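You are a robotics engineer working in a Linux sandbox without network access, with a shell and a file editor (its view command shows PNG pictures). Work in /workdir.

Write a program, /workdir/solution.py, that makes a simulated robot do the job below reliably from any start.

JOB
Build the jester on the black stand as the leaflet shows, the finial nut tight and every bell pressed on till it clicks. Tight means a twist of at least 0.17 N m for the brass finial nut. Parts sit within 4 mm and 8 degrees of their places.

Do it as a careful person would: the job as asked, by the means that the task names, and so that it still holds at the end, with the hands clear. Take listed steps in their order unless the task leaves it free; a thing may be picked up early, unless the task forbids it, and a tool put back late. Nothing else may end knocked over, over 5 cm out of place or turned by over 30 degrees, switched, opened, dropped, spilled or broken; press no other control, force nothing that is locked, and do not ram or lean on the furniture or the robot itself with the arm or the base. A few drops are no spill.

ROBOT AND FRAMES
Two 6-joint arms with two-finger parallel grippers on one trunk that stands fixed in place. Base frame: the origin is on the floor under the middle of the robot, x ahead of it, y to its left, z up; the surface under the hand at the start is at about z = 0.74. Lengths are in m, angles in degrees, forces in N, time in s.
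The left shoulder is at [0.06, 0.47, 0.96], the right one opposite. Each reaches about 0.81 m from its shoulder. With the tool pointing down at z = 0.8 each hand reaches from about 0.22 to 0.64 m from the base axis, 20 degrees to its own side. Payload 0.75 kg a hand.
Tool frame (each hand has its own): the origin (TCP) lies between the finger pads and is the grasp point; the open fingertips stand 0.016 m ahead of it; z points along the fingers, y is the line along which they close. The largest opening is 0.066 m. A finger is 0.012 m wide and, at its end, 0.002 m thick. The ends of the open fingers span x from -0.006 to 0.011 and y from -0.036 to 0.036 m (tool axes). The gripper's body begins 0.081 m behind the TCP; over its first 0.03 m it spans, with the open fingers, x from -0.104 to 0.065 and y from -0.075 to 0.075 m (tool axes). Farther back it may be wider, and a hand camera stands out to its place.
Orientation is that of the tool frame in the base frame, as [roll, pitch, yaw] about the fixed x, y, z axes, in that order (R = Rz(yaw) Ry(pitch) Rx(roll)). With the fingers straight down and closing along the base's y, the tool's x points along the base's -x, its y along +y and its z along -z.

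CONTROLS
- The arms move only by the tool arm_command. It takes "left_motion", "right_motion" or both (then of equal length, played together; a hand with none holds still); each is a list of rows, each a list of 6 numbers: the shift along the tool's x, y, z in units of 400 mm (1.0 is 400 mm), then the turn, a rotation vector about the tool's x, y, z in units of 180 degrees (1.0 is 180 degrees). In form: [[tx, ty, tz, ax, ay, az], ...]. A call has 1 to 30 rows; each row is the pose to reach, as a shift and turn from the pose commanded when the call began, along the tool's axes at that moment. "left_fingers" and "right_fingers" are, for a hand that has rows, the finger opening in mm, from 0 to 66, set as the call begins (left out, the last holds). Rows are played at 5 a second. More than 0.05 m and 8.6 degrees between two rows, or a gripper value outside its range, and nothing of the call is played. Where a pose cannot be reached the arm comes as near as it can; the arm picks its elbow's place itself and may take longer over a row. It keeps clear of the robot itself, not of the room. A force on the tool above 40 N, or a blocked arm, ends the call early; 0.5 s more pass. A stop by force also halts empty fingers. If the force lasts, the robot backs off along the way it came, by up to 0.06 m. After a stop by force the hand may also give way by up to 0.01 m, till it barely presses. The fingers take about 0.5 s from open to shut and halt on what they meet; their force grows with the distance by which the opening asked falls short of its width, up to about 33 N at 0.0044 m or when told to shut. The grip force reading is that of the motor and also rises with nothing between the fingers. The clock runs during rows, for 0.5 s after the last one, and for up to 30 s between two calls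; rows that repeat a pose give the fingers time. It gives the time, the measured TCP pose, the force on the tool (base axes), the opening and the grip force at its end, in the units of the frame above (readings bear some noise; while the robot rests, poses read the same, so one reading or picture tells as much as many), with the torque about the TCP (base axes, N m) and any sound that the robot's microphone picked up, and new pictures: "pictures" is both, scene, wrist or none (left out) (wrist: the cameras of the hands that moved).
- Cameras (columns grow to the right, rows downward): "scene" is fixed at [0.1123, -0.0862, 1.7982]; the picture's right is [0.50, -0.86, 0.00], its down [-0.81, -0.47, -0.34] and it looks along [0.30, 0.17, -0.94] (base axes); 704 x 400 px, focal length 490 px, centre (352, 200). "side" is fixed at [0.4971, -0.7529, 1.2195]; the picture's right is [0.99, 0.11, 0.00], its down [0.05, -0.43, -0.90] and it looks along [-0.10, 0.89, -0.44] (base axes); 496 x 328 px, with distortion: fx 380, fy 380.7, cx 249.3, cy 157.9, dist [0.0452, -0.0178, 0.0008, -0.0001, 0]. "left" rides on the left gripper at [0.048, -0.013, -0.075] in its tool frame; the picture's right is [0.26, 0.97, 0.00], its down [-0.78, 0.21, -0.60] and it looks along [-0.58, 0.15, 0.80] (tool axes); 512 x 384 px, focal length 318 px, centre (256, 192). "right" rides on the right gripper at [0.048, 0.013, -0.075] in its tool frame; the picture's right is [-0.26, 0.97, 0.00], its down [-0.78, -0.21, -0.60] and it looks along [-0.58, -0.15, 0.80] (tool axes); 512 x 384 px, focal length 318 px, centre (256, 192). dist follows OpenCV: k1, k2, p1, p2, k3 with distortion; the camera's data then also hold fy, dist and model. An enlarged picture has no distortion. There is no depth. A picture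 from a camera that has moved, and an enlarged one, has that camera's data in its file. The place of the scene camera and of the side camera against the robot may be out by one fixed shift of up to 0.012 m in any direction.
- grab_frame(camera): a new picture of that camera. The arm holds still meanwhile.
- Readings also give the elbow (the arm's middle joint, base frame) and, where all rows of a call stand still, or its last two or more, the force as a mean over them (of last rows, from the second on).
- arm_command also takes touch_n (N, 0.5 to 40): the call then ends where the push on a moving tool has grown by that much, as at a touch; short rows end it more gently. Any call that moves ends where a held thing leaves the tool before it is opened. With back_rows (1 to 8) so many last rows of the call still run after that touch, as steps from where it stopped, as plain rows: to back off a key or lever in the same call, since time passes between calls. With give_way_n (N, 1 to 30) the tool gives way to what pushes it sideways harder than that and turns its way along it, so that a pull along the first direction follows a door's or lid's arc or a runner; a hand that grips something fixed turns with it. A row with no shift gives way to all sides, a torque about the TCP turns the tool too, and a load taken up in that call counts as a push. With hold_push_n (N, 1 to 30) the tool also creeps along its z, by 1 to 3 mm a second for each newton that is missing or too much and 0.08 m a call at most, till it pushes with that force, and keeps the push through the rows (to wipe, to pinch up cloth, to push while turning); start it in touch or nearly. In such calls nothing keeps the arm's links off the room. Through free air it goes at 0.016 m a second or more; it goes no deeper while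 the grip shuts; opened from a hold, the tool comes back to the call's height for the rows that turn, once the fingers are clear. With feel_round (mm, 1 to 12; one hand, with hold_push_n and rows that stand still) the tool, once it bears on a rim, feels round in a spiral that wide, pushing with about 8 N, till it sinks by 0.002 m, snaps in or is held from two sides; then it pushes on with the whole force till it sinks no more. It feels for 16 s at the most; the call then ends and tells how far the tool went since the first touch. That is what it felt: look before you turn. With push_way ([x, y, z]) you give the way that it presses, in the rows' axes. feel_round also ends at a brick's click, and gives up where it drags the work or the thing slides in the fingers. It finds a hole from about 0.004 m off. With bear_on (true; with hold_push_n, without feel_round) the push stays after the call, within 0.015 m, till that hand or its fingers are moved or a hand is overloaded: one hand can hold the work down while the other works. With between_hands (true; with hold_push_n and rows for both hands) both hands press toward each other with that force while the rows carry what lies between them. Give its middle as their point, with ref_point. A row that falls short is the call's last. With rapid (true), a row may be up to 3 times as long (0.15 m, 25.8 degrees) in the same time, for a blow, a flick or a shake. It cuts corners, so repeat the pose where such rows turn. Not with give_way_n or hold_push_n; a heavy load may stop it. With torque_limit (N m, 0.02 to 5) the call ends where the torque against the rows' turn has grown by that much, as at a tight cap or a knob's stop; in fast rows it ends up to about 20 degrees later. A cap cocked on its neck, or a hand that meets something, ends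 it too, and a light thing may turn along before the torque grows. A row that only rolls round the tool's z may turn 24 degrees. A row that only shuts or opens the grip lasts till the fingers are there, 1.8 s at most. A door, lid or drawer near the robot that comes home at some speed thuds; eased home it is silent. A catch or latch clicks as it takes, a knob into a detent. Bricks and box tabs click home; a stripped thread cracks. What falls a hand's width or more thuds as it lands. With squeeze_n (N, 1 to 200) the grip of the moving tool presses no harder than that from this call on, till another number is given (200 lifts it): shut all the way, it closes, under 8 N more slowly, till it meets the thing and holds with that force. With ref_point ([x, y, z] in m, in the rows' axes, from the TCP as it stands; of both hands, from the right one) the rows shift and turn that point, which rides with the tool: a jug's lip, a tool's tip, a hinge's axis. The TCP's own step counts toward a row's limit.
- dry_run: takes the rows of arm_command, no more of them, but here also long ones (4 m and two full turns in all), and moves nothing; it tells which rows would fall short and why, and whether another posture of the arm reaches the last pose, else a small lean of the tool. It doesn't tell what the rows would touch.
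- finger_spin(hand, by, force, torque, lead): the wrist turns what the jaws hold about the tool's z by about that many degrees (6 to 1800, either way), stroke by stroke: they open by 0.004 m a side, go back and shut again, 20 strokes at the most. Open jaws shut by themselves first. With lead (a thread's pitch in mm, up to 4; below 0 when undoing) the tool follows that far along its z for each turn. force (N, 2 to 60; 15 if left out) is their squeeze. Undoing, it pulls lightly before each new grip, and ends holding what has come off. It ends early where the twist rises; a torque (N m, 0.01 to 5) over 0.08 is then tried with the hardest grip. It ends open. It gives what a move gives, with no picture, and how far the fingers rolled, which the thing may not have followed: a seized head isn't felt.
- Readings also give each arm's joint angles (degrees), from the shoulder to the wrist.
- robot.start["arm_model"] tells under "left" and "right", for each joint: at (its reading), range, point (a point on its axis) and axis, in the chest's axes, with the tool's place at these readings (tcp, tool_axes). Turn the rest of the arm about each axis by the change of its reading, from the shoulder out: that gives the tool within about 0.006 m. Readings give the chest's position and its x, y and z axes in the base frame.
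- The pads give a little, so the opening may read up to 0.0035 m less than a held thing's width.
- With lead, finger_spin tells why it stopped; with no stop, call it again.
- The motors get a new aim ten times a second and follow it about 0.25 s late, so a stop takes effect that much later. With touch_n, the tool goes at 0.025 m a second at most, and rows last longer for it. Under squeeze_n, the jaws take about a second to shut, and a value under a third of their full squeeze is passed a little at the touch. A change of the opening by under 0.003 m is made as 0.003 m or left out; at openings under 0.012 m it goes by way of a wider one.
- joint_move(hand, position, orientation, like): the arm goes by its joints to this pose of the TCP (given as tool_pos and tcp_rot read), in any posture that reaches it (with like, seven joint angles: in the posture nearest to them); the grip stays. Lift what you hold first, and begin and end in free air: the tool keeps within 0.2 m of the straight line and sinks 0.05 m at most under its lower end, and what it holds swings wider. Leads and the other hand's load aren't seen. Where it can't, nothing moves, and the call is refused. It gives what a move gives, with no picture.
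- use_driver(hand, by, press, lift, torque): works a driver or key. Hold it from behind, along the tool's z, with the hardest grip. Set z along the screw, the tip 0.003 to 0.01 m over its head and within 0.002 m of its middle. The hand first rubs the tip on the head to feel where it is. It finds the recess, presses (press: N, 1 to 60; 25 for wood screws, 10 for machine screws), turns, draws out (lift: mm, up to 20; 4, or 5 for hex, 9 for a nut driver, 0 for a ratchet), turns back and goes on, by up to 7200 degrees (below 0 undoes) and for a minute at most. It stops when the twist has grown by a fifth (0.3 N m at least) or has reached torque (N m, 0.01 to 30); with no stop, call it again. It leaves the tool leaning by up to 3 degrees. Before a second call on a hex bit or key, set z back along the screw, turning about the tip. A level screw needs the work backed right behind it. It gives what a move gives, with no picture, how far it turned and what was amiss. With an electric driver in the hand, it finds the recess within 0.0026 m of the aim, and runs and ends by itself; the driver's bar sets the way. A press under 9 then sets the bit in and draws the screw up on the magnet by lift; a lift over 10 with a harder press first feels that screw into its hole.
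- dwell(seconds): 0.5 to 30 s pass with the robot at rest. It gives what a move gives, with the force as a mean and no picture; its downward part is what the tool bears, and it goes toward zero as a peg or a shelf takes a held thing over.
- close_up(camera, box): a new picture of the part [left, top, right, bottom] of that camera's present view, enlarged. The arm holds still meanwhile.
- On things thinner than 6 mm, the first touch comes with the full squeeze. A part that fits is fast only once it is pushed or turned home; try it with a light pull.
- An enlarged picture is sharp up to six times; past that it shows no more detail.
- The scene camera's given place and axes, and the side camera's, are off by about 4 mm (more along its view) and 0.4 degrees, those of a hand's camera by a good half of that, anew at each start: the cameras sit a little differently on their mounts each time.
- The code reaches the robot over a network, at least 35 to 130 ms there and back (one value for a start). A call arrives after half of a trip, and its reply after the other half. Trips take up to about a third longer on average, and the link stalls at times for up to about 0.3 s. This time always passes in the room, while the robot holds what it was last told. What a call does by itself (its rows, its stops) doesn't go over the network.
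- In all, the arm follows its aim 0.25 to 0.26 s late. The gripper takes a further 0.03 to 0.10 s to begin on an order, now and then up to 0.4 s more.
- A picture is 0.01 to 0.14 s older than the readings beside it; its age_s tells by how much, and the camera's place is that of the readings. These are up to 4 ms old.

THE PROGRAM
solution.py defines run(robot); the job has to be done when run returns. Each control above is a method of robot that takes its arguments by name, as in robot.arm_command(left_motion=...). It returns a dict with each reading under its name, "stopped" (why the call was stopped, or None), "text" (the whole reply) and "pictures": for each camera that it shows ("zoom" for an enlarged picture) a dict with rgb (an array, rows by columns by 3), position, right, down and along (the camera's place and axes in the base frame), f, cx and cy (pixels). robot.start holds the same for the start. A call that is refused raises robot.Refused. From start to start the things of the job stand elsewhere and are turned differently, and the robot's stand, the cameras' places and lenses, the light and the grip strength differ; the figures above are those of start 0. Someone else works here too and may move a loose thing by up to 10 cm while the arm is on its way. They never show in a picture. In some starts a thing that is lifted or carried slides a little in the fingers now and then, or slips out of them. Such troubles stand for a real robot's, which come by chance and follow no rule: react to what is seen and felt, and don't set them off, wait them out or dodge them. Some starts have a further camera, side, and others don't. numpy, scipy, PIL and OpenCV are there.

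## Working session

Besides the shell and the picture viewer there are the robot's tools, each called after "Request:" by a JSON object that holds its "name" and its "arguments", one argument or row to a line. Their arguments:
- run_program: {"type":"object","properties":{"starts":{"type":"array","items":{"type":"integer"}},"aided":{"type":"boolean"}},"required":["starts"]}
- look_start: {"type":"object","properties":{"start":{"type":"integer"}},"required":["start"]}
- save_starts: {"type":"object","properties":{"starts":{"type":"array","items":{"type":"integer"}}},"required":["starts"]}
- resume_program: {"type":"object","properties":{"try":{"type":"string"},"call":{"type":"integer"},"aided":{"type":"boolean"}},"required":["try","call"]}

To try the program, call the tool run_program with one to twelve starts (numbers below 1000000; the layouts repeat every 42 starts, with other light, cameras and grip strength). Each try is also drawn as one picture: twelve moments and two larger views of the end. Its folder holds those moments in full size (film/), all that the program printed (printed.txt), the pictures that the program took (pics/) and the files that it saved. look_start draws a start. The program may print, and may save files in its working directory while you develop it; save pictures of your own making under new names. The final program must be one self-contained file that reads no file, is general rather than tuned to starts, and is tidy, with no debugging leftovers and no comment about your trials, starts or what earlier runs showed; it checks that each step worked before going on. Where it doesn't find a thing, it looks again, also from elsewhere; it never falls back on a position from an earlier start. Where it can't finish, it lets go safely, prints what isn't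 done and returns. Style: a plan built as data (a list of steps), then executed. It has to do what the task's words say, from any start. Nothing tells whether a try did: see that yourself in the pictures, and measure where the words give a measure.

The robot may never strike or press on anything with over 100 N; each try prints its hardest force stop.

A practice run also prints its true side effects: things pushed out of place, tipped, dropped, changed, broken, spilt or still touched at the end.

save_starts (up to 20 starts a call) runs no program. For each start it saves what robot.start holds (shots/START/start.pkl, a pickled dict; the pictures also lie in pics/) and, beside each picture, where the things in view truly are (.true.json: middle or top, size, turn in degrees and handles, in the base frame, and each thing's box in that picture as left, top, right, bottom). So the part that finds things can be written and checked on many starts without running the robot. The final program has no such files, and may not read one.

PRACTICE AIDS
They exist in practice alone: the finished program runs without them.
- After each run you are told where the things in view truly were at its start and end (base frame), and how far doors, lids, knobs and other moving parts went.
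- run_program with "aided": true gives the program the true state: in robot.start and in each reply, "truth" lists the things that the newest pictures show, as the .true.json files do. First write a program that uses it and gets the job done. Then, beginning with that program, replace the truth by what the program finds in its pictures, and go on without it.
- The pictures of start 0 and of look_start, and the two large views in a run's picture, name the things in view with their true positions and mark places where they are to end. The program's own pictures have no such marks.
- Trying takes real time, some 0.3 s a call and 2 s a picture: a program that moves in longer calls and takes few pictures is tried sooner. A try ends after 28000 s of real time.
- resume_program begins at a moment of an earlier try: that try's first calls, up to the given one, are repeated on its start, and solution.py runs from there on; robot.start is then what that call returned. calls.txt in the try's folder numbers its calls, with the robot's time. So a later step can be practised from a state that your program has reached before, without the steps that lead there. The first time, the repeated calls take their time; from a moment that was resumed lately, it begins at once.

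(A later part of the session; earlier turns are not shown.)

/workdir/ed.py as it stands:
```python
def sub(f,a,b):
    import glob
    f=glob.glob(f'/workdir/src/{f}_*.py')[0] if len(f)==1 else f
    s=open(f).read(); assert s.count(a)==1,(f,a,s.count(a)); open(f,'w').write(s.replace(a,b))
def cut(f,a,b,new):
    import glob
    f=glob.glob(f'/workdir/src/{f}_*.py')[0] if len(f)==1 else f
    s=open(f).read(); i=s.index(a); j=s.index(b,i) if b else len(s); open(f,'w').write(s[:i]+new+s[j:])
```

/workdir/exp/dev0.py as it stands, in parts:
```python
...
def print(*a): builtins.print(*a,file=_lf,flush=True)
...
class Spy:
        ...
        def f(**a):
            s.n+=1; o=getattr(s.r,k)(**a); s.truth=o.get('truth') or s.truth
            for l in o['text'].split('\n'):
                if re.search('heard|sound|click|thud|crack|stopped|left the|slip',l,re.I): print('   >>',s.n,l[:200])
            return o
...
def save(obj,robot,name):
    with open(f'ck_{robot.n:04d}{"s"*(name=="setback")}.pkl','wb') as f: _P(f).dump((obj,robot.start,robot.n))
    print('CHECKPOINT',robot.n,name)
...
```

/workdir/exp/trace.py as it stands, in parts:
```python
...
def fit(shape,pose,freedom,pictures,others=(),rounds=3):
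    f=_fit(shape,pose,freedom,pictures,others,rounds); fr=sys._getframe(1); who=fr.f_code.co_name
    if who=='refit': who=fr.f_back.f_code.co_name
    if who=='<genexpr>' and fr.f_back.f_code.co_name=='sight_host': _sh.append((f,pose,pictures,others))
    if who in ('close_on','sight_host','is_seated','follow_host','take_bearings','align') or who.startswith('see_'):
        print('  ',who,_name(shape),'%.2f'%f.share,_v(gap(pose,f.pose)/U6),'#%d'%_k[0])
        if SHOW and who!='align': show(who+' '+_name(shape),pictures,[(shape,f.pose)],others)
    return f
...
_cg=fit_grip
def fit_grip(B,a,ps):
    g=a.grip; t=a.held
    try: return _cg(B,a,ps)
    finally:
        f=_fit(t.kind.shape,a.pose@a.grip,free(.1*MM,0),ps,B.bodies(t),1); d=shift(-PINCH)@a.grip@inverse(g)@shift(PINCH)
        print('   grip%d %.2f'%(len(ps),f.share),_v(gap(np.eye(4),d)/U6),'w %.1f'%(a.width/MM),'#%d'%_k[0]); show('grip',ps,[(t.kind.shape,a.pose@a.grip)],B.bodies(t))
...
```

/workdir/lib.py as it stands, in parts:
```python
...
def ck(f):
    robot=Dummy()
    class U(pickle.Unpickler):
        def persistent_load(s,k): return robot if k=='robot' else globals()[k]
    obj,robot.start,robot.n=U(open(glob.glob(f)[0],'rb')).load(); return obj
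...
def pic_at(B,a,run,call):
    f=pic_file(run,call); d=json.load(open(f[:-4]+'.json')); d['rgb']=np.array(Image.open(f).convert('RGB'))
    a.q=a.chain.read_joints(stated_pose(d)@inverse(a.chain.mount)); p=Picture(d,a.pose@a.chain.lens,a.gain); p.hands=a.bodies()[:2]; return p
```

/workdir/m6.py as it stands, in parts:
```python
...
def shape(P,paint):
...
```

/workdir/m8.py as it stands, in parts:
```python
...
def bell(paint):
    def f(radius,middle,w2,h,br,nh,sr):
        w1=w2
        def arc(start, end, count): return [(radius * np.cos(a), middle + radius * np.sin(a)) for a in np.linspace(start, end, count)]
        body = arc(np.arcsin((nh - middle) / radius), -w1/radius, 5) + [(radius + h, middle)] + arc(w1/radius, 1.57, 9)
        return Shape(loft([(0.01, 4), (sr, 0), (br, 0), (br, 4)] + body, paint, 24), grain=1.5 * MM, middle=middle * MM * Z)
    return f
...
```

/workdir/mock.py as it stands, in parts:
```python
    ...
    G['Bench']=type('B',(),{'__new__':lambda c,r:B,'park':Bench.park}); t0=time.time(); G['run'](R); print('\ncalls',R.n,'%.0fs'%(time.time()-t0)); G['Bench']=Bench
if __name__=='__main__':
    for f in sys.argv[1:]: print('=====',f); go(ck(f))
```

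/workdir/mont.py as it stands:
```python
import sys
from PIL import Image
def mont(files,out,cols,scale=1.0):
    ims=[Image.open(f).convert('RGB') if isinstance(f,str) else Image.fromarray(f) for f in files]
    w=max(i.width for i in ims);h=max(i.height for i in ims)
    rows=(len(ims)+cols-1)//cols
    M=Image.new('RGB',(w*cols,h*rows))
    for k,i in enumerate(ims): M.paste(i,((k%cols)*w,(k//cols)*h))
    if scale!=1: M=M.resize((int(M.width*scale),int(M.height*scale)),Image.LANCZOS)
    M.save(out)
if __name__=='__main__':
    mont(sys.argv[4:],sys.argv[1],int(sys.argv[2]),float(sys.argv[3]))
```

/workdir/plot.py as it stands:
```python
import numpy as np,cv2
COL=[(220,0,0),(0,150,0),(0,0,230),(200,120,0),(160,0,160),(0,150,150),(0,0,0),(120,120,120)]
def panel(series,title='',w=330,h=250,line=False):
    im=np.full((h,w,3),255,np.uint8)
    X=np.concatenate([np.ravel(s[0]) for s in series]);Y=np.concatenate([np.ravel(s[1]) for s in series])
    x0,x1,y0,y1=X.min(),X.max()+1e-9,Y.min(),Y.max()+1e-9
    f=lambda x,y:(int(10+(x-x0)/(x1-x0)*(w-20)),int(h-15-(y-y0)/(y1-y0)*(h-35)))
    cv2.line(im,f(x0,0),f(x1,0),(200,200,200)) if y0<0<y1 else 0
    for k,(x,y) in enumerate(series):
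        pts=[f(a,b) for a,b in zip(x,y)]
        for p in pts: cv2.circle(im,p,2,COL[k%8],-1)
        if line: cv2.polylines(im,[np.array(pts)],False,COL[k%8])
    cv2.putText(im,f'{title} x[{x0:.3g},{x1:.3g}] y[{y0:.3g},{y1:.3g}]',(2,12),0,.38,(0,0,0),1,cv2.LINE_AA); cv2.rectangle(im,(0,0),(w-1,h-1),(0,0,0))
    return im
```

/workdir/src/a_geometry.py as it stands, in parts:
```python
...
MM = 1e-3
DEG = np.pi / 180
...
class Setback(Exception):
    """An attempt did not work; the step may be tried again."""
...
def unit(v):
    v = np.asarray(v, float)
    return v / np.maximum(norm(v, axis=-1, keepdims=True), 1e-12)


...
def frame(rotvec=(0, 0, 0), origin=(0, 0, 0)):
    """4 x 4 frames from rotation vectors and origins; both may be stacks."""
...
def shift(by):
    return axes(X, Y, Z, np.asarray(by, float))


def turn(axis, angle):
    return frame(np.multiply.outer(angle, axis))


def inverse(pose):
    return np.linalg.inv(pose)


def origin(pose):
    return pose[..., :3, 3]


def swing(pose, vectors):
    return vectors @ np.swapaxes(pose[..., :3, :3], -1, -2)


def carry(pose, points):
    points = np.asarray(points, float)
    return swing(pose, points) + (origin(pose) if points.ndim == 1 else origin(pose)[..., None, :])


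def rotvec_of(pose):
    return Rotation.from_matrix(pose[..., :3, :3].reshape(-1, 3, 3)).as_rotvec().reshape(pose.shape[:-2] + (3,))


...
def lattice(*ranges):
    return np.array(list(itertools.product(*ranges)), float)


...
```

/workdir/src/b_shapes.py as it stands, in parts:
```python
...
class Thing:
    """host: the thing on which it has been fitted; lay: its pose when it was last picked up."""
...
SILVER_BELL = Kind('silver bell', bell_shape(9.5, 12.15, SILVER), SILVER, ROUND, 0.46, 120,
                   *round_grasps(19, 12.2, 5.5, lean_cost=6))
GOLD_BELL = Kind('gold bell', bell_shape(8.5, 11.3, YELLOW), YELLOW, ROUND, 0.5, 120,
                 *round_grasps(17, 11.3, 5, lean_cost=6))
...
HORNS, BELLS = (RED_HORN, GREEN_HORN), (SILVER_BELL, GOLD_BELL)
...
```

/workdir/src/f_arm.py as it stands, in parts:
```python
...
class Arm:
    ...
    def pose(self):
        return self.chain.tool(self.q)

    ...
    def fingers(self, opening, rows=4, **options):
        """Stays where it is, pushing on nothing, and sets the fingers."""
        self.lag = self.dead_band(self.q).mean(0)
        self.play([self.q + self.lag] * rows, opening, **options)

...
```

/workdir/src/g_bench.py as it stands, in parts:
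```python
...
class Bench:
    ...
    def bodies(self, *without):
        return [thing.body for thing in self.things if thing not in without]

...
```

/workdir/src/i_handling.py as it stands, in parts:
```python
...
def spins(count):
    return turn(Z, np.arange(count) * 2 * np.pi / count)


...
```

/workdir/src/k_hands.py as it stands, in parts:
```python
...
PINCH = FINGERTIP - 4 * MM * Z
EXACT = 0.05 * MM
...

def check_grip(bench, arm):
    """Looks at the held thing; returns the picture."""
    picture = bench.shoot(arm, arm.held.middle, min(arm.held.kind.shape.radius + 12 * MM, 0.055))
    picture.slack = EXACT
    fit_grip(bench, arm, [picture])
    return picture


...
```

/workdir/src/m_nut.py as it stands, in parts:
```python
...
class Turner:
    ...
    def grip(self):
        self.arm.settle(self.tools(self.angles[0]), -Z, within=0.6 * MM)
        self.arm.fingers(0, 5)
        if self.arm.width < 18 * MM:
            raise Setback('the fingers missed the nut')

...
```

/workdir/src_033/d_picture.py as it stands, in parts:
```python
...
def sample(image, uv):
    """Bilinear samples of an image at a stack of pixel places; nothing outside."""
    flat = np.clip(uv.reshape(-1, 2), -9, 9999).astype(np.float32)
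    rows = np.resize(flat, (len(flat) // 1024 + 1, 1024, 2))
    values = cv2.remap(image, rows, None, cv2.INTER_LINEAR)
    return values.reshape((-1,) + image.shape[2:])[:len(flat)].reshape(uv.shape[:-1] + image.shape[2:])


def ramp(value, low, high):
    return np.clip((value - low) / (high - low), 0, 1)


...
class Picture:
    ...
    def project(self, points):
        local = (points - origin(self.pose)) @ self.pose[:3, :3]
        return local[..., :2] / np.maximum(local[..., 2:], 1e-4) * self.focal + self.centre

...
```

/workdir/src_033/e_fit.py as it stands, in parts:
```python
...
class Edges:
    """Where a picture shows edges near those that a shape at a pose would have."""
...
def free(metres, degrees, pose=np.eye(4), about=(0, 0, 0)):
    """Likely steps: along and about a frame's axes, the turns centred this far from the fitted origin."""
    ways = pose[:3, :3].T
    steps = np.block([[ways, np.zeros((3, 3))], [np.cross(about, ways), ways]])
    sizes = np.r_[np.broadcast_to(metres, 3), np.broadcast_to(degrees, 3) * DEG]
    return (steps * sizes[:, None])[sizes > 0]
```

View /workdir/v/a.png

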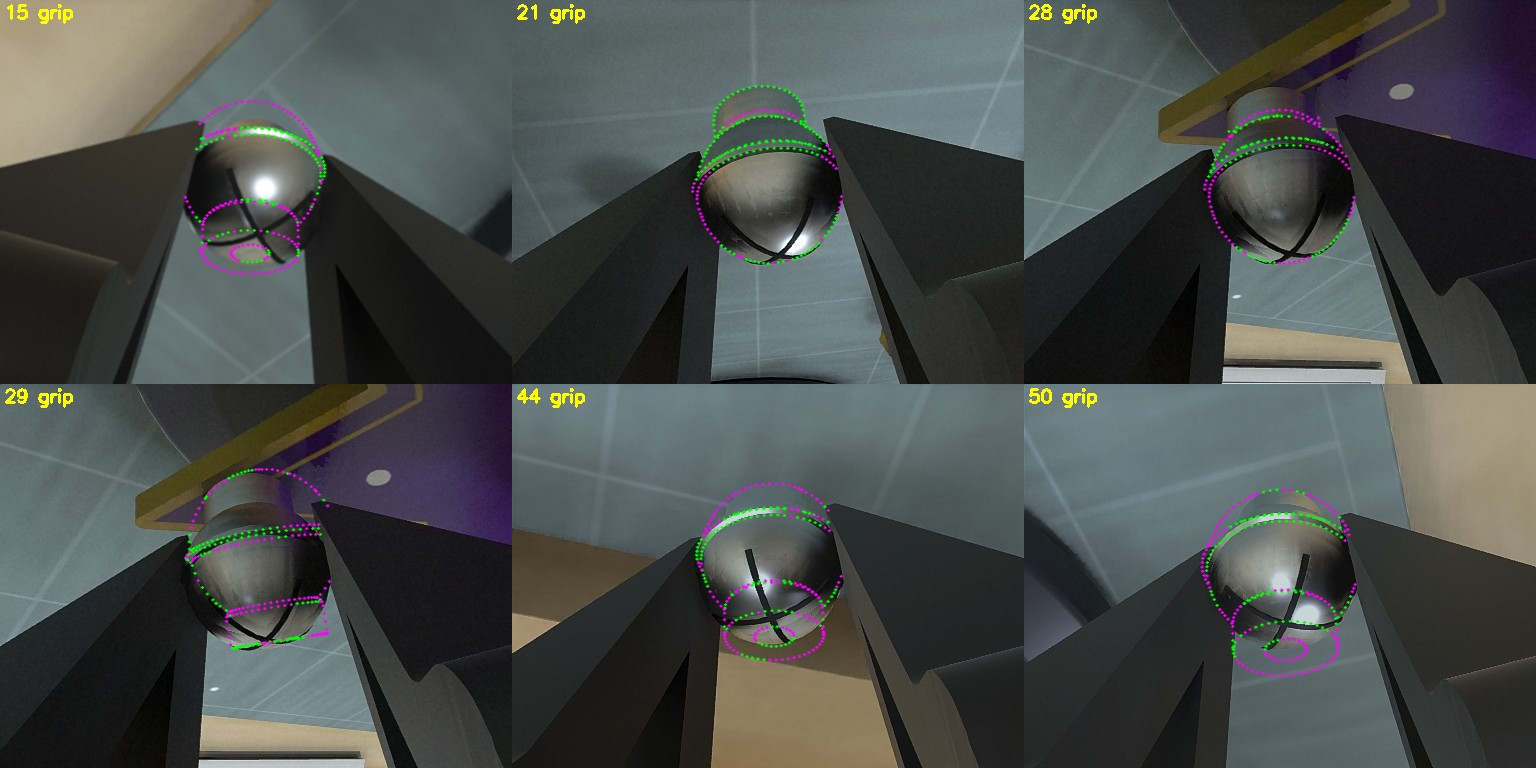

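```bash
cd /workdir && grep -n "def bell_shape" -A10 src/b_shapes.py; sed -n 30,60p lib.py; sed -n 1,95p src/d_picture.py; ls runs/036_start10/pics | sed -n 60,70p; sed -n 155,162p runs/036_start10/calls.txt | cut -c1-200
```

```text
134:def bell_shape(radius, middle, paint):
135-    def arc(start, end, count):
136-        return [(radius * np.cos(a), middle + radius * np.sin(a)) for a in np.linspace(start, end, count)]
137-
138-    body = arc(np.arcsin((4.6 - middle) / radius), -0.06, 5) + [(radius + 0.55, middle)] + arc(0.06, 1.57, 9)
139-    return Shape(loft([(0.01, 4), (2.5, 0), (6.25, 0), (6.25, 4)] + body, paint, 24), grain=1.5 * MM, middle=middle * MM * Z)
140-
141-
142-def horn_line(u):
143-    """Middle, direction and radius (mm) of a horn, from its foot (0) to its tip (8)."""
144-    knots = [(0, 0, 3.45, 8.4), (0.5, 0, 11.5, 8.6), (3.8, 0, 20.7, 8.3), (9.25, 0, 29.05, 7.65), (17.25, 0, 35.5, 7.05),
        a=B.arms[side=='right']; a.q=q; B.other(a).q=q2
        p=Picture(d,a.pose@a.chain.lens,a.gain); p.hands=a.bodies()[:2]+B.other(a).bodies(); pics.append(p)
    return B,pics
STARTS=[0,1,2,4,7,9,10,12,14,16,17]
def view_data(n):
    B,out=ck(sorted(glob.glob(f'/workdir/runs/018_start{n}/ck_*'))[-1]); res=[]
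    for i,g,ps in out:
        for p in ps: p.rgb=(p.data['rgb']*g).astype(np.float32)
        res.append((B.things[i],ps[:2],ps[2:]))
    return B,res
VS=[1,2,7,9,12,16,19]
import json
def run_pics(B,run,lo,hi):
    out=[]
    for f in sorted(glob.glob(f'/workdir/runs/{run}/pics/*_*.png')):
        b=os.path.basename(f)[:-4]; k,side=int(b.split('_')[0]),b.split('_')[1]
        if lo<=k<=hi and side in ('left','right'):
            d=json.load(open(f[:-4]+'.json')); d['rgb']=np.array(Image.open(f).convert('RGB')); a=B.arms[side=='right']
            q=a.chain.read_joints(stated_pose(d)@inverse(a.chain.mount)); p=Picture(d,a.chain.predict(q)[0],a.gain); p.hands=a.bodies(q,.066)[:2]+B.other(a).bodies(); p.k=k; out.append(p)
    return out
def pic_file(run,call):
    L=[l.split() for l in open(f'/workdir/runs/{run}/calls.txt')]; ks=[int(l[0]) for l in L if l[3] in('grab_frame','close_up')]
    fs=sorted(glob.glob(f'/workdir/runs/{run}/pics/*.png'),key=lambda f:int(os.path.basename(f).split('_')[0]))
    return fs[ks.index(call)-len(ks)]
def pic_at(B,a,run,call):
    f=pic_file(run,call); d=json.load(open(f[:-4]+'.json')); d['rgb']=np.array(Image.open(f).convert('RGB'))
    a.q=a.chain.read_joints(stated_pose(d)@inverse(a.chain.mount)); p=Picture(d,a.pose@a.chain.lens,a.gain); p.hands=a.bodies()[:2]; return p


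# ---------------------------------------------------------------- pictures and the mat's grid

GRID_PITCH = 0.05
GRID_LINES = (np.array([-150.5, -100, -50, 0, 50, 100, 150.5]) * MM,
              np.r_[-390.8, np.arange(-350, 351, 50), 390.2] * MM)
MAT_COLOUR = np.array([110., 126., 126.])


def stated_pose(data):
    pose = axes(data['right'], data['down'], data['along'], data['position'])
    return frame(rotvec_of(pose), origin(pose))


def sample(image, uv):
    """Bilinear samples of an image at a stack of pixel places; nothing outside."""
    flat = np.clip(uv.reshape(-1, 2), -9, 9999).astype(np.float32)
    rows = np.resize(flat, (len(flat) // 1024 + 1, 1024, 2))
    values = cv2.remap(image, rows, None, cv2.INTER_LINEAR)
    return values.reshape((-1,) + image.shape[2:])[:len(flat)].reshape(uv.shape[:-1] + image.shape[2:])


def ramp(value, low, high):
    return np.clip((value - low) / (high - low), 0, 1)


def likenesses(colours):
    """For each paint, how well these colours go with it (0 to 1)."""
    if not colours.size:
        return np.zeros((len(PAINTS),) + colours.shape[:-1])
    hue, depth, light = np.moveaxis(cv2.cvtColor(colours, cv2.COLOR_RGB2HSV), -1, 0)

    def tint(middle, half, least):
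        return ramp(abs(wrapped(hue - middle, 360)), 1.5 * half, half) * ramp(depth, least - 0.12, least)

    pale = ramp(depth, 0.36, 0.26)
    return np.array([np.ones_like(hue), tint(272, 22, 0.3), tint(47, 14, 0.58), tint(353, 14, 0.42),
                     tint(148, 22, 0.42), pale * ramp(light, 95, 135), ramp(light, 110, 70),
                     tint(36, 13, 0.25) * ramp(depth, 0.75, 0.62), ramp(depth, 0.6, 0.45) * ramp(light, 15, 45)])


class Picture:
    """A picture with its camera's pose, which may be out by slack; its colours are balanced by gain."""

    def __init__(self, data, pose, gain=1., slack=0.4 * MM):
        self.data, self.pose, self.slack = data, pose, slack
        self.rgb = (data['rgb'] * gain).astype(np.float32)
        self.focal = data['f']
        self.centre = np.array([data['cx'], data['cy']]) - 0.5
        self.size = np.array(self.rgb.shape[1::-1])
        self.hands = []
        self.blurs = {}

    def blurred(self, stride):
        level = round(2 * np.log2(stride))
        if level not in self.blurs:
            self.blurs[level] = cv2.GaussianBlur(self.rgb, (0, 0), 0.6 * 2 ** (level / 2))
        return self.blurs[level]

    def project(self, points):
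        local = (points - origin(self.pose)) @ self.pose[:3, :3]
        return local[..., :2] / np.maximum(local[..., 2:], 1e-4) * self.focal + self.centre

    def shows(self, uv, margin=2):
        return ((uv > margin) & (uv < self.size - 1 - margin)).all(-1)

    def local_rays(self, uv):
        return np.concatenate([(uv - self.centre) / self.focal, np.ones(uv.shape[:-1] + (1,))], -1)

    def on_level(self, uv, height):
        return on_level(self.pose, self.local_rays(uv), height)

    def pixels(self, stride):
        rows, columns = np.mgrid[0:self.size[1]:stride, 0:self.size[0]:stride]
        return np.stack([columns.ravel(), rows.ravel()], -1)

    def covered(self, bodies):
        """The pixels that show any of the (shape, pose) bodies, with a small margin."""
        mask = np.zeros(self.rgb.shape[:2], np.uint8)
        for shape, pose in bodies:
            corners = carry(pose, shape.quads[:, 0])
            corners = corners[carry(inverse(self.pose), corners)[:, 2] > 5 * MM]
            if len(corners):
                cv2.fillConvexPoly(mask, cv2.convexHull(np.round(self.project(corners)).astype(np.int32)), 1)
        return cv2.dilate(mask, np.ones((7, 7))) > 0

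    def balance(self, places):
        """The gain that gives the mat its colour, if most of these places that are not hidden show it."""
        colours = sample(self.rgb, self.project(places))
        return MAT_COLOUR / np.median(colours[colours[:, 1] > 0.6 * np.percentile(colours[colours[:, 1] > 0, 1], 75)], 0)

    def ground(self):
        """+1 where the picture has the mat's colour, -1 where it has the table's."""
        red, green, blue = np.moveaxis(cv2.GaussianBlur(self.rgb, (0, 0), 1.5) + 1, -1, 0)
095_left.png
096_zoom.json
096_zoom.png
1002_zoom.json
1002_zoom.png
1011_zoom.json
1011_zoom.png
1019_zoom.json
1019_zoom.png
101_left.json
101_left.png
155 300.5 s arm_command
156 302.5 s arm_command
157 305.1 s arm_command
158 306.1 s arm_command
159 306.2 s close_up
160 308.0 s arm_command
161 308.8 s joint_move
162 310.2 s arm_command
```

```bash
cd /workdir && python3 - <<'E'
from ed import *
cut('k',"def fit_grip(","def check_grip(",'''def by_its_slit(bell, pose, picture):
    """A bell's pose after the turn about its middle that lays the cross in its top on the dark lines in a picture."""
    middle, radius = carry(pose, bell.shape.middle), bell.grasps.width[0] / 2
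    sight = origin(picture.pose) - middle
    pixels = MM * picture.focal / norm(sight)
    light = np.log(cv2.GaussianBlur(picture.rgb.mean(2), (0, 0), 0.15 * pixels) + 8)
    disc = cv2.getStructuringElement(cv2.MORPH_ELLIPSE, (2 * int(0.9 * pixels) + 1,) * 2)
    lines = cv2.GaussianBlur(ramp(cv2.morphologyEx(light, cv2.MORPH_BLACKHAT, disc), 0.15, 0.6), (0, 0), 0.25 * pixels)
    slit = radius * (spins(4)[:, None] @ turn(X, np.arange(4, 56, 7) * DEG))[..., :3, 2].reshape(-1, 3)
    best = frame(rotvec_of(pose))
    for tilts, yaws in ((np.arange(-150, 151, 5), np.arange(0, 90, 6)), (np.arange(-5, 6), np.arange(-6, 7, 1.5))):
        tips = lattice(tilts, tilts, [0]) * DEG
        tips = tips[norm(tips, axis=1) < 151 * DEG]
        turns = ((best @ frame(tips))[:, None] @ turn(Z, yaws * DEG)).reshape(-1, 4, 4)
        spokes = swing(turns, slit)
        facing = ramp(spokes @ unit(sight) / radius, 0.2, 0.5)
        marks = ((sample(lines, picture.project(middle + spokes)) - 0.2) * facing).sum(1)
        best = turns[np.argmax(marks + turns[:, :3, 2] @ pose[:3, 2])]
    by_its_slit.mark, by_its_slit.lines, by_its_slit.slit = marks.max(), lines, slit
    return shift(middle) @ best @ shift(-bell.shape.middle)


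def fit_grip(bench, arm, pictures):
    """Finds out from pictures how the held thing sits in the fingers."""
    thing, kind = arm.held, arm.held.kind

    def refit(pose, degrees, scale=1):
        freedom = free([MM, 0.4 * MM, MM], degrees, arm.pose, carry(arm.pose, PINCH) - origin(pose))
        return fit(kind.shape, pose, scale * freedom, pictures, bench.bodies(thing))

    seen = refit(arm.pose @ arm.grip, [2, 3, 2])
    if kind in BELLS:
        for _ in range(2):
            seen = refit(by_its_slit(kind, seen.pose, pictures[0]), 1)
    elif seen.share < 0.9 * kind.clarity:
        slips = lattice([-20, 0, 20], range(-40, 41, 20), [-22, 0, 22]) if kind.lean > 90 else np.outer([-12, 0, 12], Y)
        poses = arm.pose @ frame(slips * DEG, PINCH) @ shift(-PINCH) @ arm.grip
        other = max((refit(pose, [2, 3, 2], 3) for pose in poses), key=lambda f: f.share * f.length)
        seen = other if other.share * other.length > 1.25 * seen.share * seen.length else seen
    if seen.share < 0.45 * kind.clarity:
        raise Setback('the %s is not made out in the fingers' % kind.name)
    thing.pose, arm.grip = seen.pose, inverse(arm.pose) @ seen.pose


''')
E
grep -n "def frame" -A10 src/a_geometry.py
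cat > r1.py <<'E'
from lib import *
def cases(run):
    kind=None
    for l in open(f'runs/{run}/log.txt'):
        w=l.split()
        if len(w)>3 and w[1]=='take': side=w[2]; kind={'silver':SILVER_BELL,'gold':GOLD_BELL}.get(w[3])
        if kind and len(w)>2 and w[1] in('grip1','grip'): yield int(w[0]),side,kind
def tile(p,pose,kind,txt):
    im=np.clip(p.rgb*1.3,0,255).astype(np.uint8).copy(); m=carry(pose,kind.shape.middle); s=swing(pose,by_its_slit.slit)
    e=Edges(p,kind.shape,pose,[],1.2*MM)
    for u in e.uv: cv2.circle(im,tuple(map(int,u)),1,(0,255,0),-1)
    for u in p.project(m+s[unit(s)@unit(origin(p.pose)-m)>.15]): cv2.circle(im,tuple(map(int,u)),2,(255,0,0),-1)
    im=cv2.getRectSubPix(im,(220,220),tuple(map(float,p.project(m)))); im=cv2.resize(im,(160,160),interpolation=cv2.INTER_AREA); cv2.putText(im,txt,(2,12),0,.4,(255,255,0),1); return im
def sheet(ims,c=10):
    ims=ims+[0*ims[0]]*(-len(ims)%c); Image.fromarray(np.vstack([np.hstack(ims[i:i+c]) for i in range(0,len(ims),c)])).save('v/a.png')
if __name__=='__main__':
  ims=[]; rng=np.random.default_rng(int(sys.argv[1]))
  for n in range(12):
    run=f'036_start{n}'; B=ck(f'runs/{run}/ck_0061.pkl') if os.path.exists(f'runs/{run}/ck_0061.pkl') else ck(sorted(glob.glob(f'runs/{run}/ck_*pkl'))[0]); cs=list(cases(run))
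    for i in sorted(rng.choice(len(cs),5,replace=False)):
        c,side,kind=cs[i]; a=B.arms[side=='right']; a.width=kind.grasps.width[0]-.002; p=pic_at(B,a,run,c); p.slack=EXACT
        a.held=Thing(kind,np.eye(4)); a.grip=shift([.003,0,.0095])@turn(Y,np.pi)@shift(-kind.shape.middle); B.things=[]; t0=time.time()
        try: fit_grip(B,a,[p]); ok=''
        except Setback: ok='X'
        z=a.grip[:3,2]; ims.append(tile(p,a.pose@a.grip,kind,'%d:%d %.1f %.0f %.0f%s'%(n,c,by_its_slit.mark,np.arctan2(z[0],-z[2])/DEG,np.arcsin(z[1])/DEG,ok)))
  print(time.time()-t0); sheet(ims)
E
python3 r1.py 0
```

```text
39:def frame(rotvec=(0, 0, 0), origin=(0, 0, 0)):
40-    """4 x 4 frames from rotation vectors and origins; both may be stacks."""
41-    rotvec, origin = np.broadcast_arrays(np.asarray(rotvec, float), np.asarray(origin, float))
42-    lead = rotvec.shape[:-1]
43-    out = np.zeros(lead + (4, 4))
44-    out[..., :3, :3] = Rotation.from_rotvec(rotvec.reshape(-1, 3).copy()).as_matrix().reshape(lead + (3, 3))
45-    out[..., :3, 3] = origin
46-    out[..., 3, 3] = 1
47-    return out
48-
49-Traceback (most recent call last):
  File "/workdir/r1.py", line 21, in <module>
    c,side,kind=cs[i]; a=B.arms[side=='right']; a.width=kind.grasps.width[0]-.002; p=pic_at(B,a,run,c); p.slack=EXACT
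                                                                                     ~~~~~~^^^^^^^^^^^
  File "/workdir/lib.py", line 55, in pic_at
    f=pic_file(run,call); d=json.load(open(f[:-4]+'.json')); d['rgb']=np.array(Image.open(f).convert('RGB'))
  File "/workdir/lib.py", line 53, in pic_file
    return fs[ks.index(call)-len(ks)]
              ~~~~~~~~^^^^^^
ValueError: 371 is not in list
```

View /workdir/v/a.png

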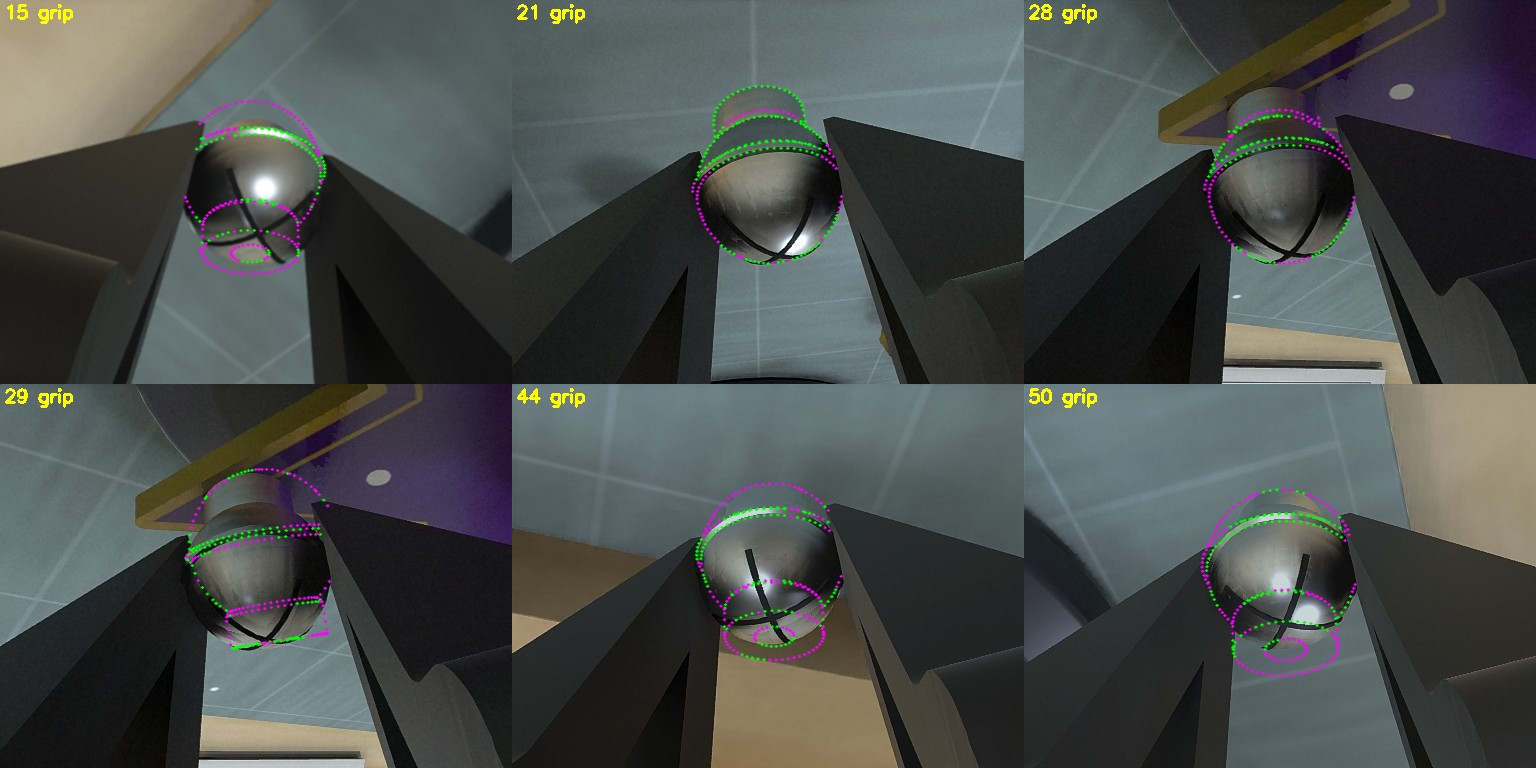

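```bash
cd /workdir && sed -i 's/return fs\[ks.index(call)-len(ks)\]/return fs[ks.index(max(k for k in ks if k<=call))-len(ks)]/' lib.py && python3 r1.py 0
```

```text
0.1958918571472168
```

View /workdir/v/a.png

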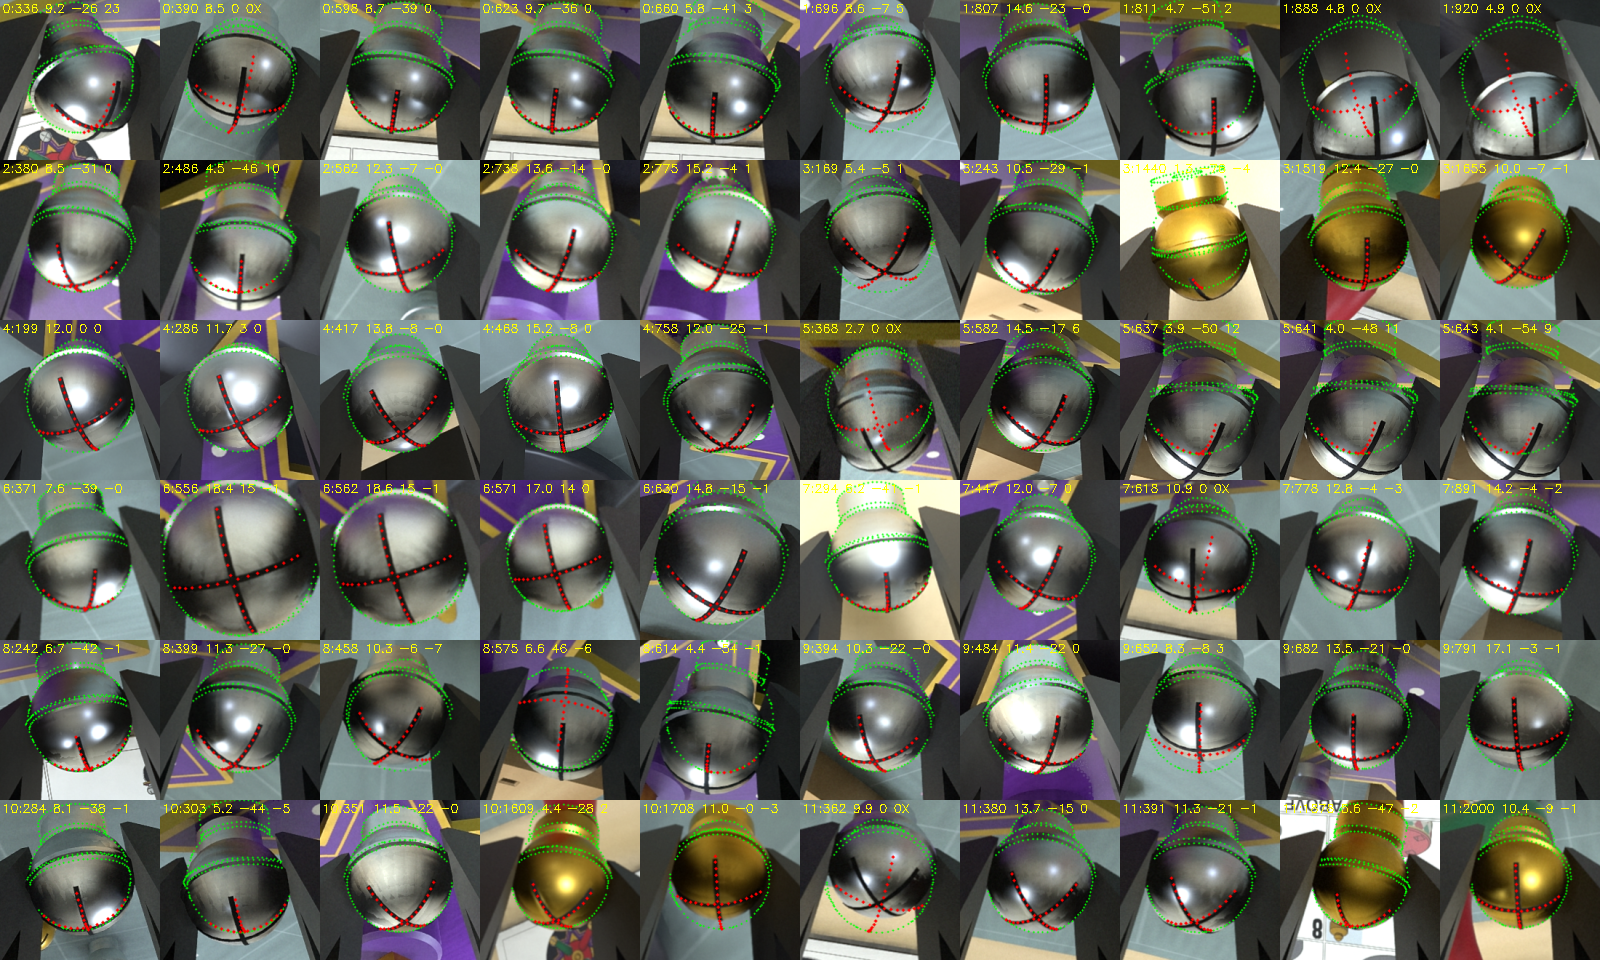

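```bash
cd /workdir && sed -n 1,75p src/b_shapes.py; cat src/h_search.py
```

```text
# ---------------------------------------------------------------- shapes

ANY, PURPLE, YELLOW, RED, GREEN, WHITE, DARK, WOOD, SILVER = PAINTS = range(9)


def polygon(radii, count):
    """Points round a closed outline whose corners lie at equal angles."""
    angles = np.linspace(0, 2 * np.pi, len(radii) + 1)
    corners = np.append(radii, radii[0]) * np.exp(1j * angles)
    return np.interp(np.arange(count) * 2 * np.pi / count, angles, corners)


def square(side):
    return [side / 2, side / 2 ** 0.5] * 4


def loft(sections, paints, count=32, at=(0, 0)):
    """Level outlines (radius or corner radii, height; in mm), and the paint between each two."""
    rings = []
    for radii, height in sections:
        flat = polygon(radii if np.ndim(radii) else [radii] * count, count) + complex(*at)
        rings.append(np.stack([flat.real, flat.imag, np.full(count, height)], -1))
    return np.array(rings) * MM, paints


def bar(sections, paint=DARK):
    """A closed run of rectangles (height, x from, x to, y from, y to; in mm)."""
    rings = [[(x1, y0, z), (x1, y1, z), (x0, y1, z), (x0, y0, z)] for z, x0, x1, y0, y1 in sections]
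    ends = [0.99 * np.mean(ring, 0) + 0.01 * np.array(ring) for ring in (rings[0], rings[-1])]
    return np.array(ends[:1] + rings + ends[1:]) * MM, paint


def subdivided(counts):
    """For items cut into so many pieces: each piece's item, and the share of it at the piece's middle."""
    item = np.repeat(np.arange(len(counts)), counts)
    return item, (np.arange(len(item)) - (np.cumsum(counts) - counts)[item] + 0.5) / counts[item]


class Shape:
    """A painted surface of four-cornered faces, with points along its edges and all over its skin."""

    def __init__(self, *lofts, grain=2 * MM, middle=None):
        quads, paints, neighbours = [], [], []
        for rings, paint in lofts:
            ahead = np.roll(rings, -1, 1)
            faces = np.stack([rings[:-1], ahead[:-1], ahead[1:], rings[1:]], 2)
            index = sum(map(len, quads)) + np.arange(faces[..., 0, 0].size).reshape(faces.shape[:2])
            neighbours.append(np.stack([np.roll(index, -1, 1), np.r_[index[1:], index[-1:]]], -1).reshape(-1, 2))
            paints.append(np.array([np.broadcast_to(p, index.shape[1]) for p in
                                    (paint if isinstance(paint, list) else [paint] * len(index))]).ravel())
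            quads.append(faces.reshape(-1, 4, 3))
        self.quads, self.paints = np.concatenate(quads), np.concatenate(paints)
        a, b, c, d = np.moveaxis(self.quads, 1, 0)
        self.normals = unit(np.cross(c - a, d - b))
        self.middle = (a.min(0) + c.max(0)) / 2 if middle is None else middle
        self.radius = norm(self.quads - self.middle, axis=-1).max()

        starts, runs = np.r_[b, c], np.r_[c - b, d - c]
        lengths = norm(runs, axis=1)
        counts = (lengths / (0.7 * grain)).astype(int) + 1
        edge, share = subdivided(counts)
        self.points, self.runs = starts[edge] + share[:, None] * runs[edge], (runs / counts[:, None])[edge]
        self.sides = np.stack([np.tile(np.arange(len(a)), 2), np.concatenate(neighbours).T.ravel()], -1)[edge]
        self.marked = ((dot(*self.normals[self.sides.T]) < np.cos(28 * DEG))
                       | np.not_equal(*self.paints[self.sides.T]))

        face, u = subdivided((np.maximum(norm(b - a, axis=1), norm(c - d, axis=1)) * 2 / grain).astype(int) + 1)
        low, high = a[face] + u[:, None] * (b - a)[face], d[face] + u[:, None] * (c - d)[face]
        strip, v = subdivided((norm(high - low, axis=1) * 2 / grain).astype(int) + 1)
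        skin = low[strip] + v[:, None] * (high - low)[strip]
        kept = sparse(skin, grain)
        self.skin, self.skin_faces = skin[kept], face[strip[kept]]



# ---------------------------------------------------------------- finding things

SEARCHED = np.array([[-0.185, -0.66], [0.36, 0.6]])


def attitudes(kind, lean):
    """Turns that cover the ways in which a kind of thing may lie, if it leans no more than so far."""
    spins = [0] if kind.symmetry == ROUND else range(0, 360 // kind.symmetry, 30 if lean else 10)
    leans = [(0, 0)] + list(itertools.product(range(0, 360, 30), range(30, lean + 1, 30)))
    heading, tilt, spin = np.array([way + (spin,) for way in leans for spin in spins]).T * DEG
    return turn(Z, heading) @ turn(Y, tilt) @ turn(Z, spin)


def distinct(poses, count, degrees):
    """The first so many poses that differ in their turn."""
    chosen = []
    while len(poses) and len(chosen) < count:
        chosen.append(poses[0])
        poses = poses[norm(gap(poses[0], poses)[:, 3:], axis=1) > degrees * DEG]
    return np.array(chosen)


def play_of(kind, metres, degrees, tilting=True):
    """The sizes of the likely shifts and turns of a resting thing, in its own axes."""
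    tilt = min(degrees, kind.lean / 2) * tilting
    return [metres, metres, metres * tilt / degrees], [tilt, tilt, degrees * (kind.symmetry != ROUND)]


def look_alikes(kind, pose):
    """The poses that may be taken for this one from afar."""
    middle = kind.shape.middle
    if kind.symmetry == ROUND:
        return shift(carry(pose, middle)) @ attitudes(kind, kind.lean) @ shift(-middle)
    if kind in HORNS:
        roll, flip = lattice(range(0, 360, 45), [0, 180]).T * DEG
        heart = HORN_PIN * MM / 2
        return pose @ shift(heart) @ turn(unit(heart), roll) @ turn(Y, flip) @ shift(-heart)
    return pose @ turn(Z, np.arange(0, 360 / kind.symmetry, 15) * DEG)


def best_fit(kind, poses, metres, degrees, pictures, others):
    fits = [fit(kind.shape, pose, free(*play_of(kind, metres, degrees), pose, swing(pose, kind.shape.middle)),
                pictures, others) for pose in poses]
    return max(fits, key=lambda f: f.share ** 2 * f.length * (1.15 if f.pose[2, 2] > 0.98 else 1))


class Search:
    """Finds things by their paints in whole pictures, leaving out what is known already."""

    def __init__(self, bench, pictures):
        self.bench, self.pictures = bench, pictures
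        self.votes = [self.paint_votes(picture) for picture in pictures]
        for thing in bench.things:
            self.explain(thing)

    def paint_votes(self, picture):
        """For each paint and pixel, whether a thing of that paint is there (100), is not (-100) or is hidden (0)."""
        places = picture.on_level(picture.pixels(1), MAT_Z).reshape(picture.rgb.shape)
        plan = carry(inverse(self.bench.mat), places)[..., :2]
        seen = ~picture.covered(picture.hands) & (plan[..., 0] > SEARCHED[0, 0])
        colours = picture.blurred(1.4)
        logs = np.log(colours + 12)
        surroundings = cv2.medianBlur(np.minimum(colours * 0.7, 255).astype(np.uint8), 45) / 0.7
        foreign = np.ones(seen.shape)
        for ground in (self.bench.on_mat(places, -10 * MM), ~self.bench.on_mat(places, 3 * MM)):
            near = ground & seen & (abs(plan) < MAT_HALF + 0.06).all(-1)
            if near.any():
                change = logs[ground] - np.median(logs[near], 0)
                foreign[ground] *= np.maximum(ramp(np.ptp(change, axis=1), 0.1, 0.2),
                                              ramp(abs(change[:, 1] + 0.1), 0.35, 0.5))
        foreign = np.maximum(foreign, ramp(norm(logs - np.log(surroundings + 12), axis=-1), 0.12, 0.3))
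        likeness = likenesses(colours) * foreign
        light, patch = logs[..., 1], np.ones((9, 9))
        glints = cv2.morphologyEx(light, cv2.MORPH_CLOSE, patch) - cv2.morphologyEx(light, cv2.MORPH_OPEN, patch)
        likeness[SILVER] = ramp(cv2.dilate(glints, patch), 0.2, 0.4) * ramp(np.ptp(logs, axis=-1), 0.4, 0.25)
        return ((200 * likeness - 100) * seen).astype(np.int8)

    def explain(self, thing):
        """Takes away the votes where a thing is, but for those of a horn that may lie on it."""
        for picture, votes in zip(self.pictures, self.votes):
            covered = picture.covered([thing.body])
            for paint in PAINTS:
                horn = paint in (RED, GREEN) and paint != thing.kind.paint
                votes[paint, covered] = np.maximum(votes[paint, covered], -40) if horn else 0

    def poll(self, paint, points):
        """Each picture's votes for a paint at a stack of points."""
        for picture, votes in zip(self.pictures, self.votes):
            uv = picture.project(points)
            columns, rows = np.moveaxis(np.clip(uv + 0.5, 0, picture.size - 1).astype(int), -1, 0)
            yield picture, votes[paint, rows, columns] * picture.shows(uv, 0) / 100

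    def places(self, kind, height):
        """Places where the pictures agree on a patch of the kind's paint, the clearest first."""
        cell = 4 * MM
        xs, ys = (np.arange(low, high, cell) for low, high in SEARCHED.T)
        found = []
        for level in (0.003, 0.02, 0.045) if kind in HORNS else (height,):
            points = carry(self.bench.mat, np.stack(np.broadcast_arrays(xs[:, None], ys, level), -1))
            votes = np.array([votes for _, votes in self.poll(kind.paint, points)])
            width = np.clip(0.25 * kind.shape.radius, 4 * MM, 20 * MM) / cell
            ayes, cast = (cv2.GaussianBlur(v.sum(0), (0, 0), width) for v in (np.maximum(votes, 0), abs(votes)))
            shares = ayes / (cast + 0.7)
            shares -= 0.8 * cv2.GaussianBlur(shares, (0, 0), 4 * width)
            peaks = (shares > 0.12) & (shares >= cv2.dilate(shares, np.ones((5, 5))))
            found += zip(shares[peaks], points[peaks])
        return [point for _, point in sorted(found, key=lambda place: -place[0])]

    def match(self, kind, poses, count, tilting):
        """Moves the most promising poses about till the shape's paints cover most votes."""
        shape, random = kind.shape, np.random.default_rng(0)
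        paints = shape.paints[shape.skin_faces]
        picked = random.choice(np.nonzero((paints == kind.paint) | (kind.lean > 90))[0], 200)
        points, normals = shape.skin[picked], shape.normals[shape.skin_faces[picked]]
        paints = np.where(np.isin(paints[picked], (kind.paint, DARK)), paints[picked], ANY)

        def marks(poses):
            places, facing, total = carry(poses, points), swing(poses, normals), 0
            for picture, votes in self.poll(paints, places):
                sights = origin(picture.pose) - places
                total = total + (votes * np.maximum(dot(facing, sights), 0) / dot(sights, sights) ** 1.5).sum(-1)
            return total

        poses = distinct(poses[np.argsort(-marks(poses))], 3 * count, 40 if kind.lean > 90 else 5)
        metres, degrees = play_of(kind, 0.08 * shape.radius, 10, tilting)
        for scale in (1, 0.8, 0.6, 0.4, 0.25):
            steps = np.r_[[np.zeros(6)], random.normal(size=(30, 6))] * scale
            moves = frame(steps[:, 3:] * degrees * DEG, steps[:, :3] * metres + shape.middle) @ shift(-shape.middle)
            trials = poses[:, None] @ moves
            results = marks(trials)
            poses = trials[range(len(poses)), results.argmax(1)]
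        return distinct(poses[np.argsort(-results.max(1))], count, 25)

    def candidate(self, kind, place, heart):
        """The best fit of a kind of thing whose paint has its heart near a place."""
        upright = shift(np.r_[place[:2], self.bench.floor(place) + heart[2]]) @ attitudes(kind, 0) @ shift(-heart)
        if kind is LEAFLET:
            x, y, yaw = lattice(np.arange(0.17, 0.33, 0.02), np.arange(-0.3, 0.31, 0.03), range(-24, 25, 8)).T
            upright = self.bench.mat @ shift(np.c_[x, y, 0 * x + TABLE_Z - MAT_Z]) @ turn(Z, yaw * DEG)
        if kind.symmetry == ROUND:
            poses = upright
        elif kind in HORNS:
            poses = self.match(kind, shift(place) @ attitudes(kind, kind.lean) @ shift(-heart), 5, True)
        else:
            poses = self.match(kind, upright, 2, False)
        if kind is HEAD:
            poses = np.r_[poses, self.match(kind, shift(place) @ attitudes(kind, kind.lean) @ shift(-heart), 2, True)]
        pictures = [picture for picture, vote in self.poll(kind.paint, place) if vote or kind.shape.radius > 0.03]
        return best_fit(kind, poses, 3.5 * MM, 5, pictures, self.bench.bodies())

    def find(self, kind):
        """Adds the likeliest further thing of a kind to the bench, if there is one."""
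        heart = kind.shape.skin[kind.shape.paints[kind.shape.skin_faces] == kind.paint].mean(0)
        tried, fits = [], []
        for place in self.places(kind, heart[2]):
            if len(tried) < 5 and all(norm(place - other) > 15 * MM for other in tried):
                tried.append(place)
                fits.append(self.candidate(kind, place, heart))
                fits[-1].share *= not self.bench.is_taken(carry(fits[-1].pose, kind.shape.middle))
                for phantom in self.bench.phantoms:
                    if phantom.kind is kind and norm(origin(phantom.pose - fits[-1].pose)) < 12 * MM:
                        fits[-1].share *= 0.7
                if fits[-1].share > 0.55 * kind.clarity:
                    break
        best = max(fits, key=lambda f: f.share, default=None)
        if best and best.share > 0.25 * kind.clarity:
            self.bench.things.append(Thing(kind, best.pose))
            self.explain(self.bench.things[-1])
```

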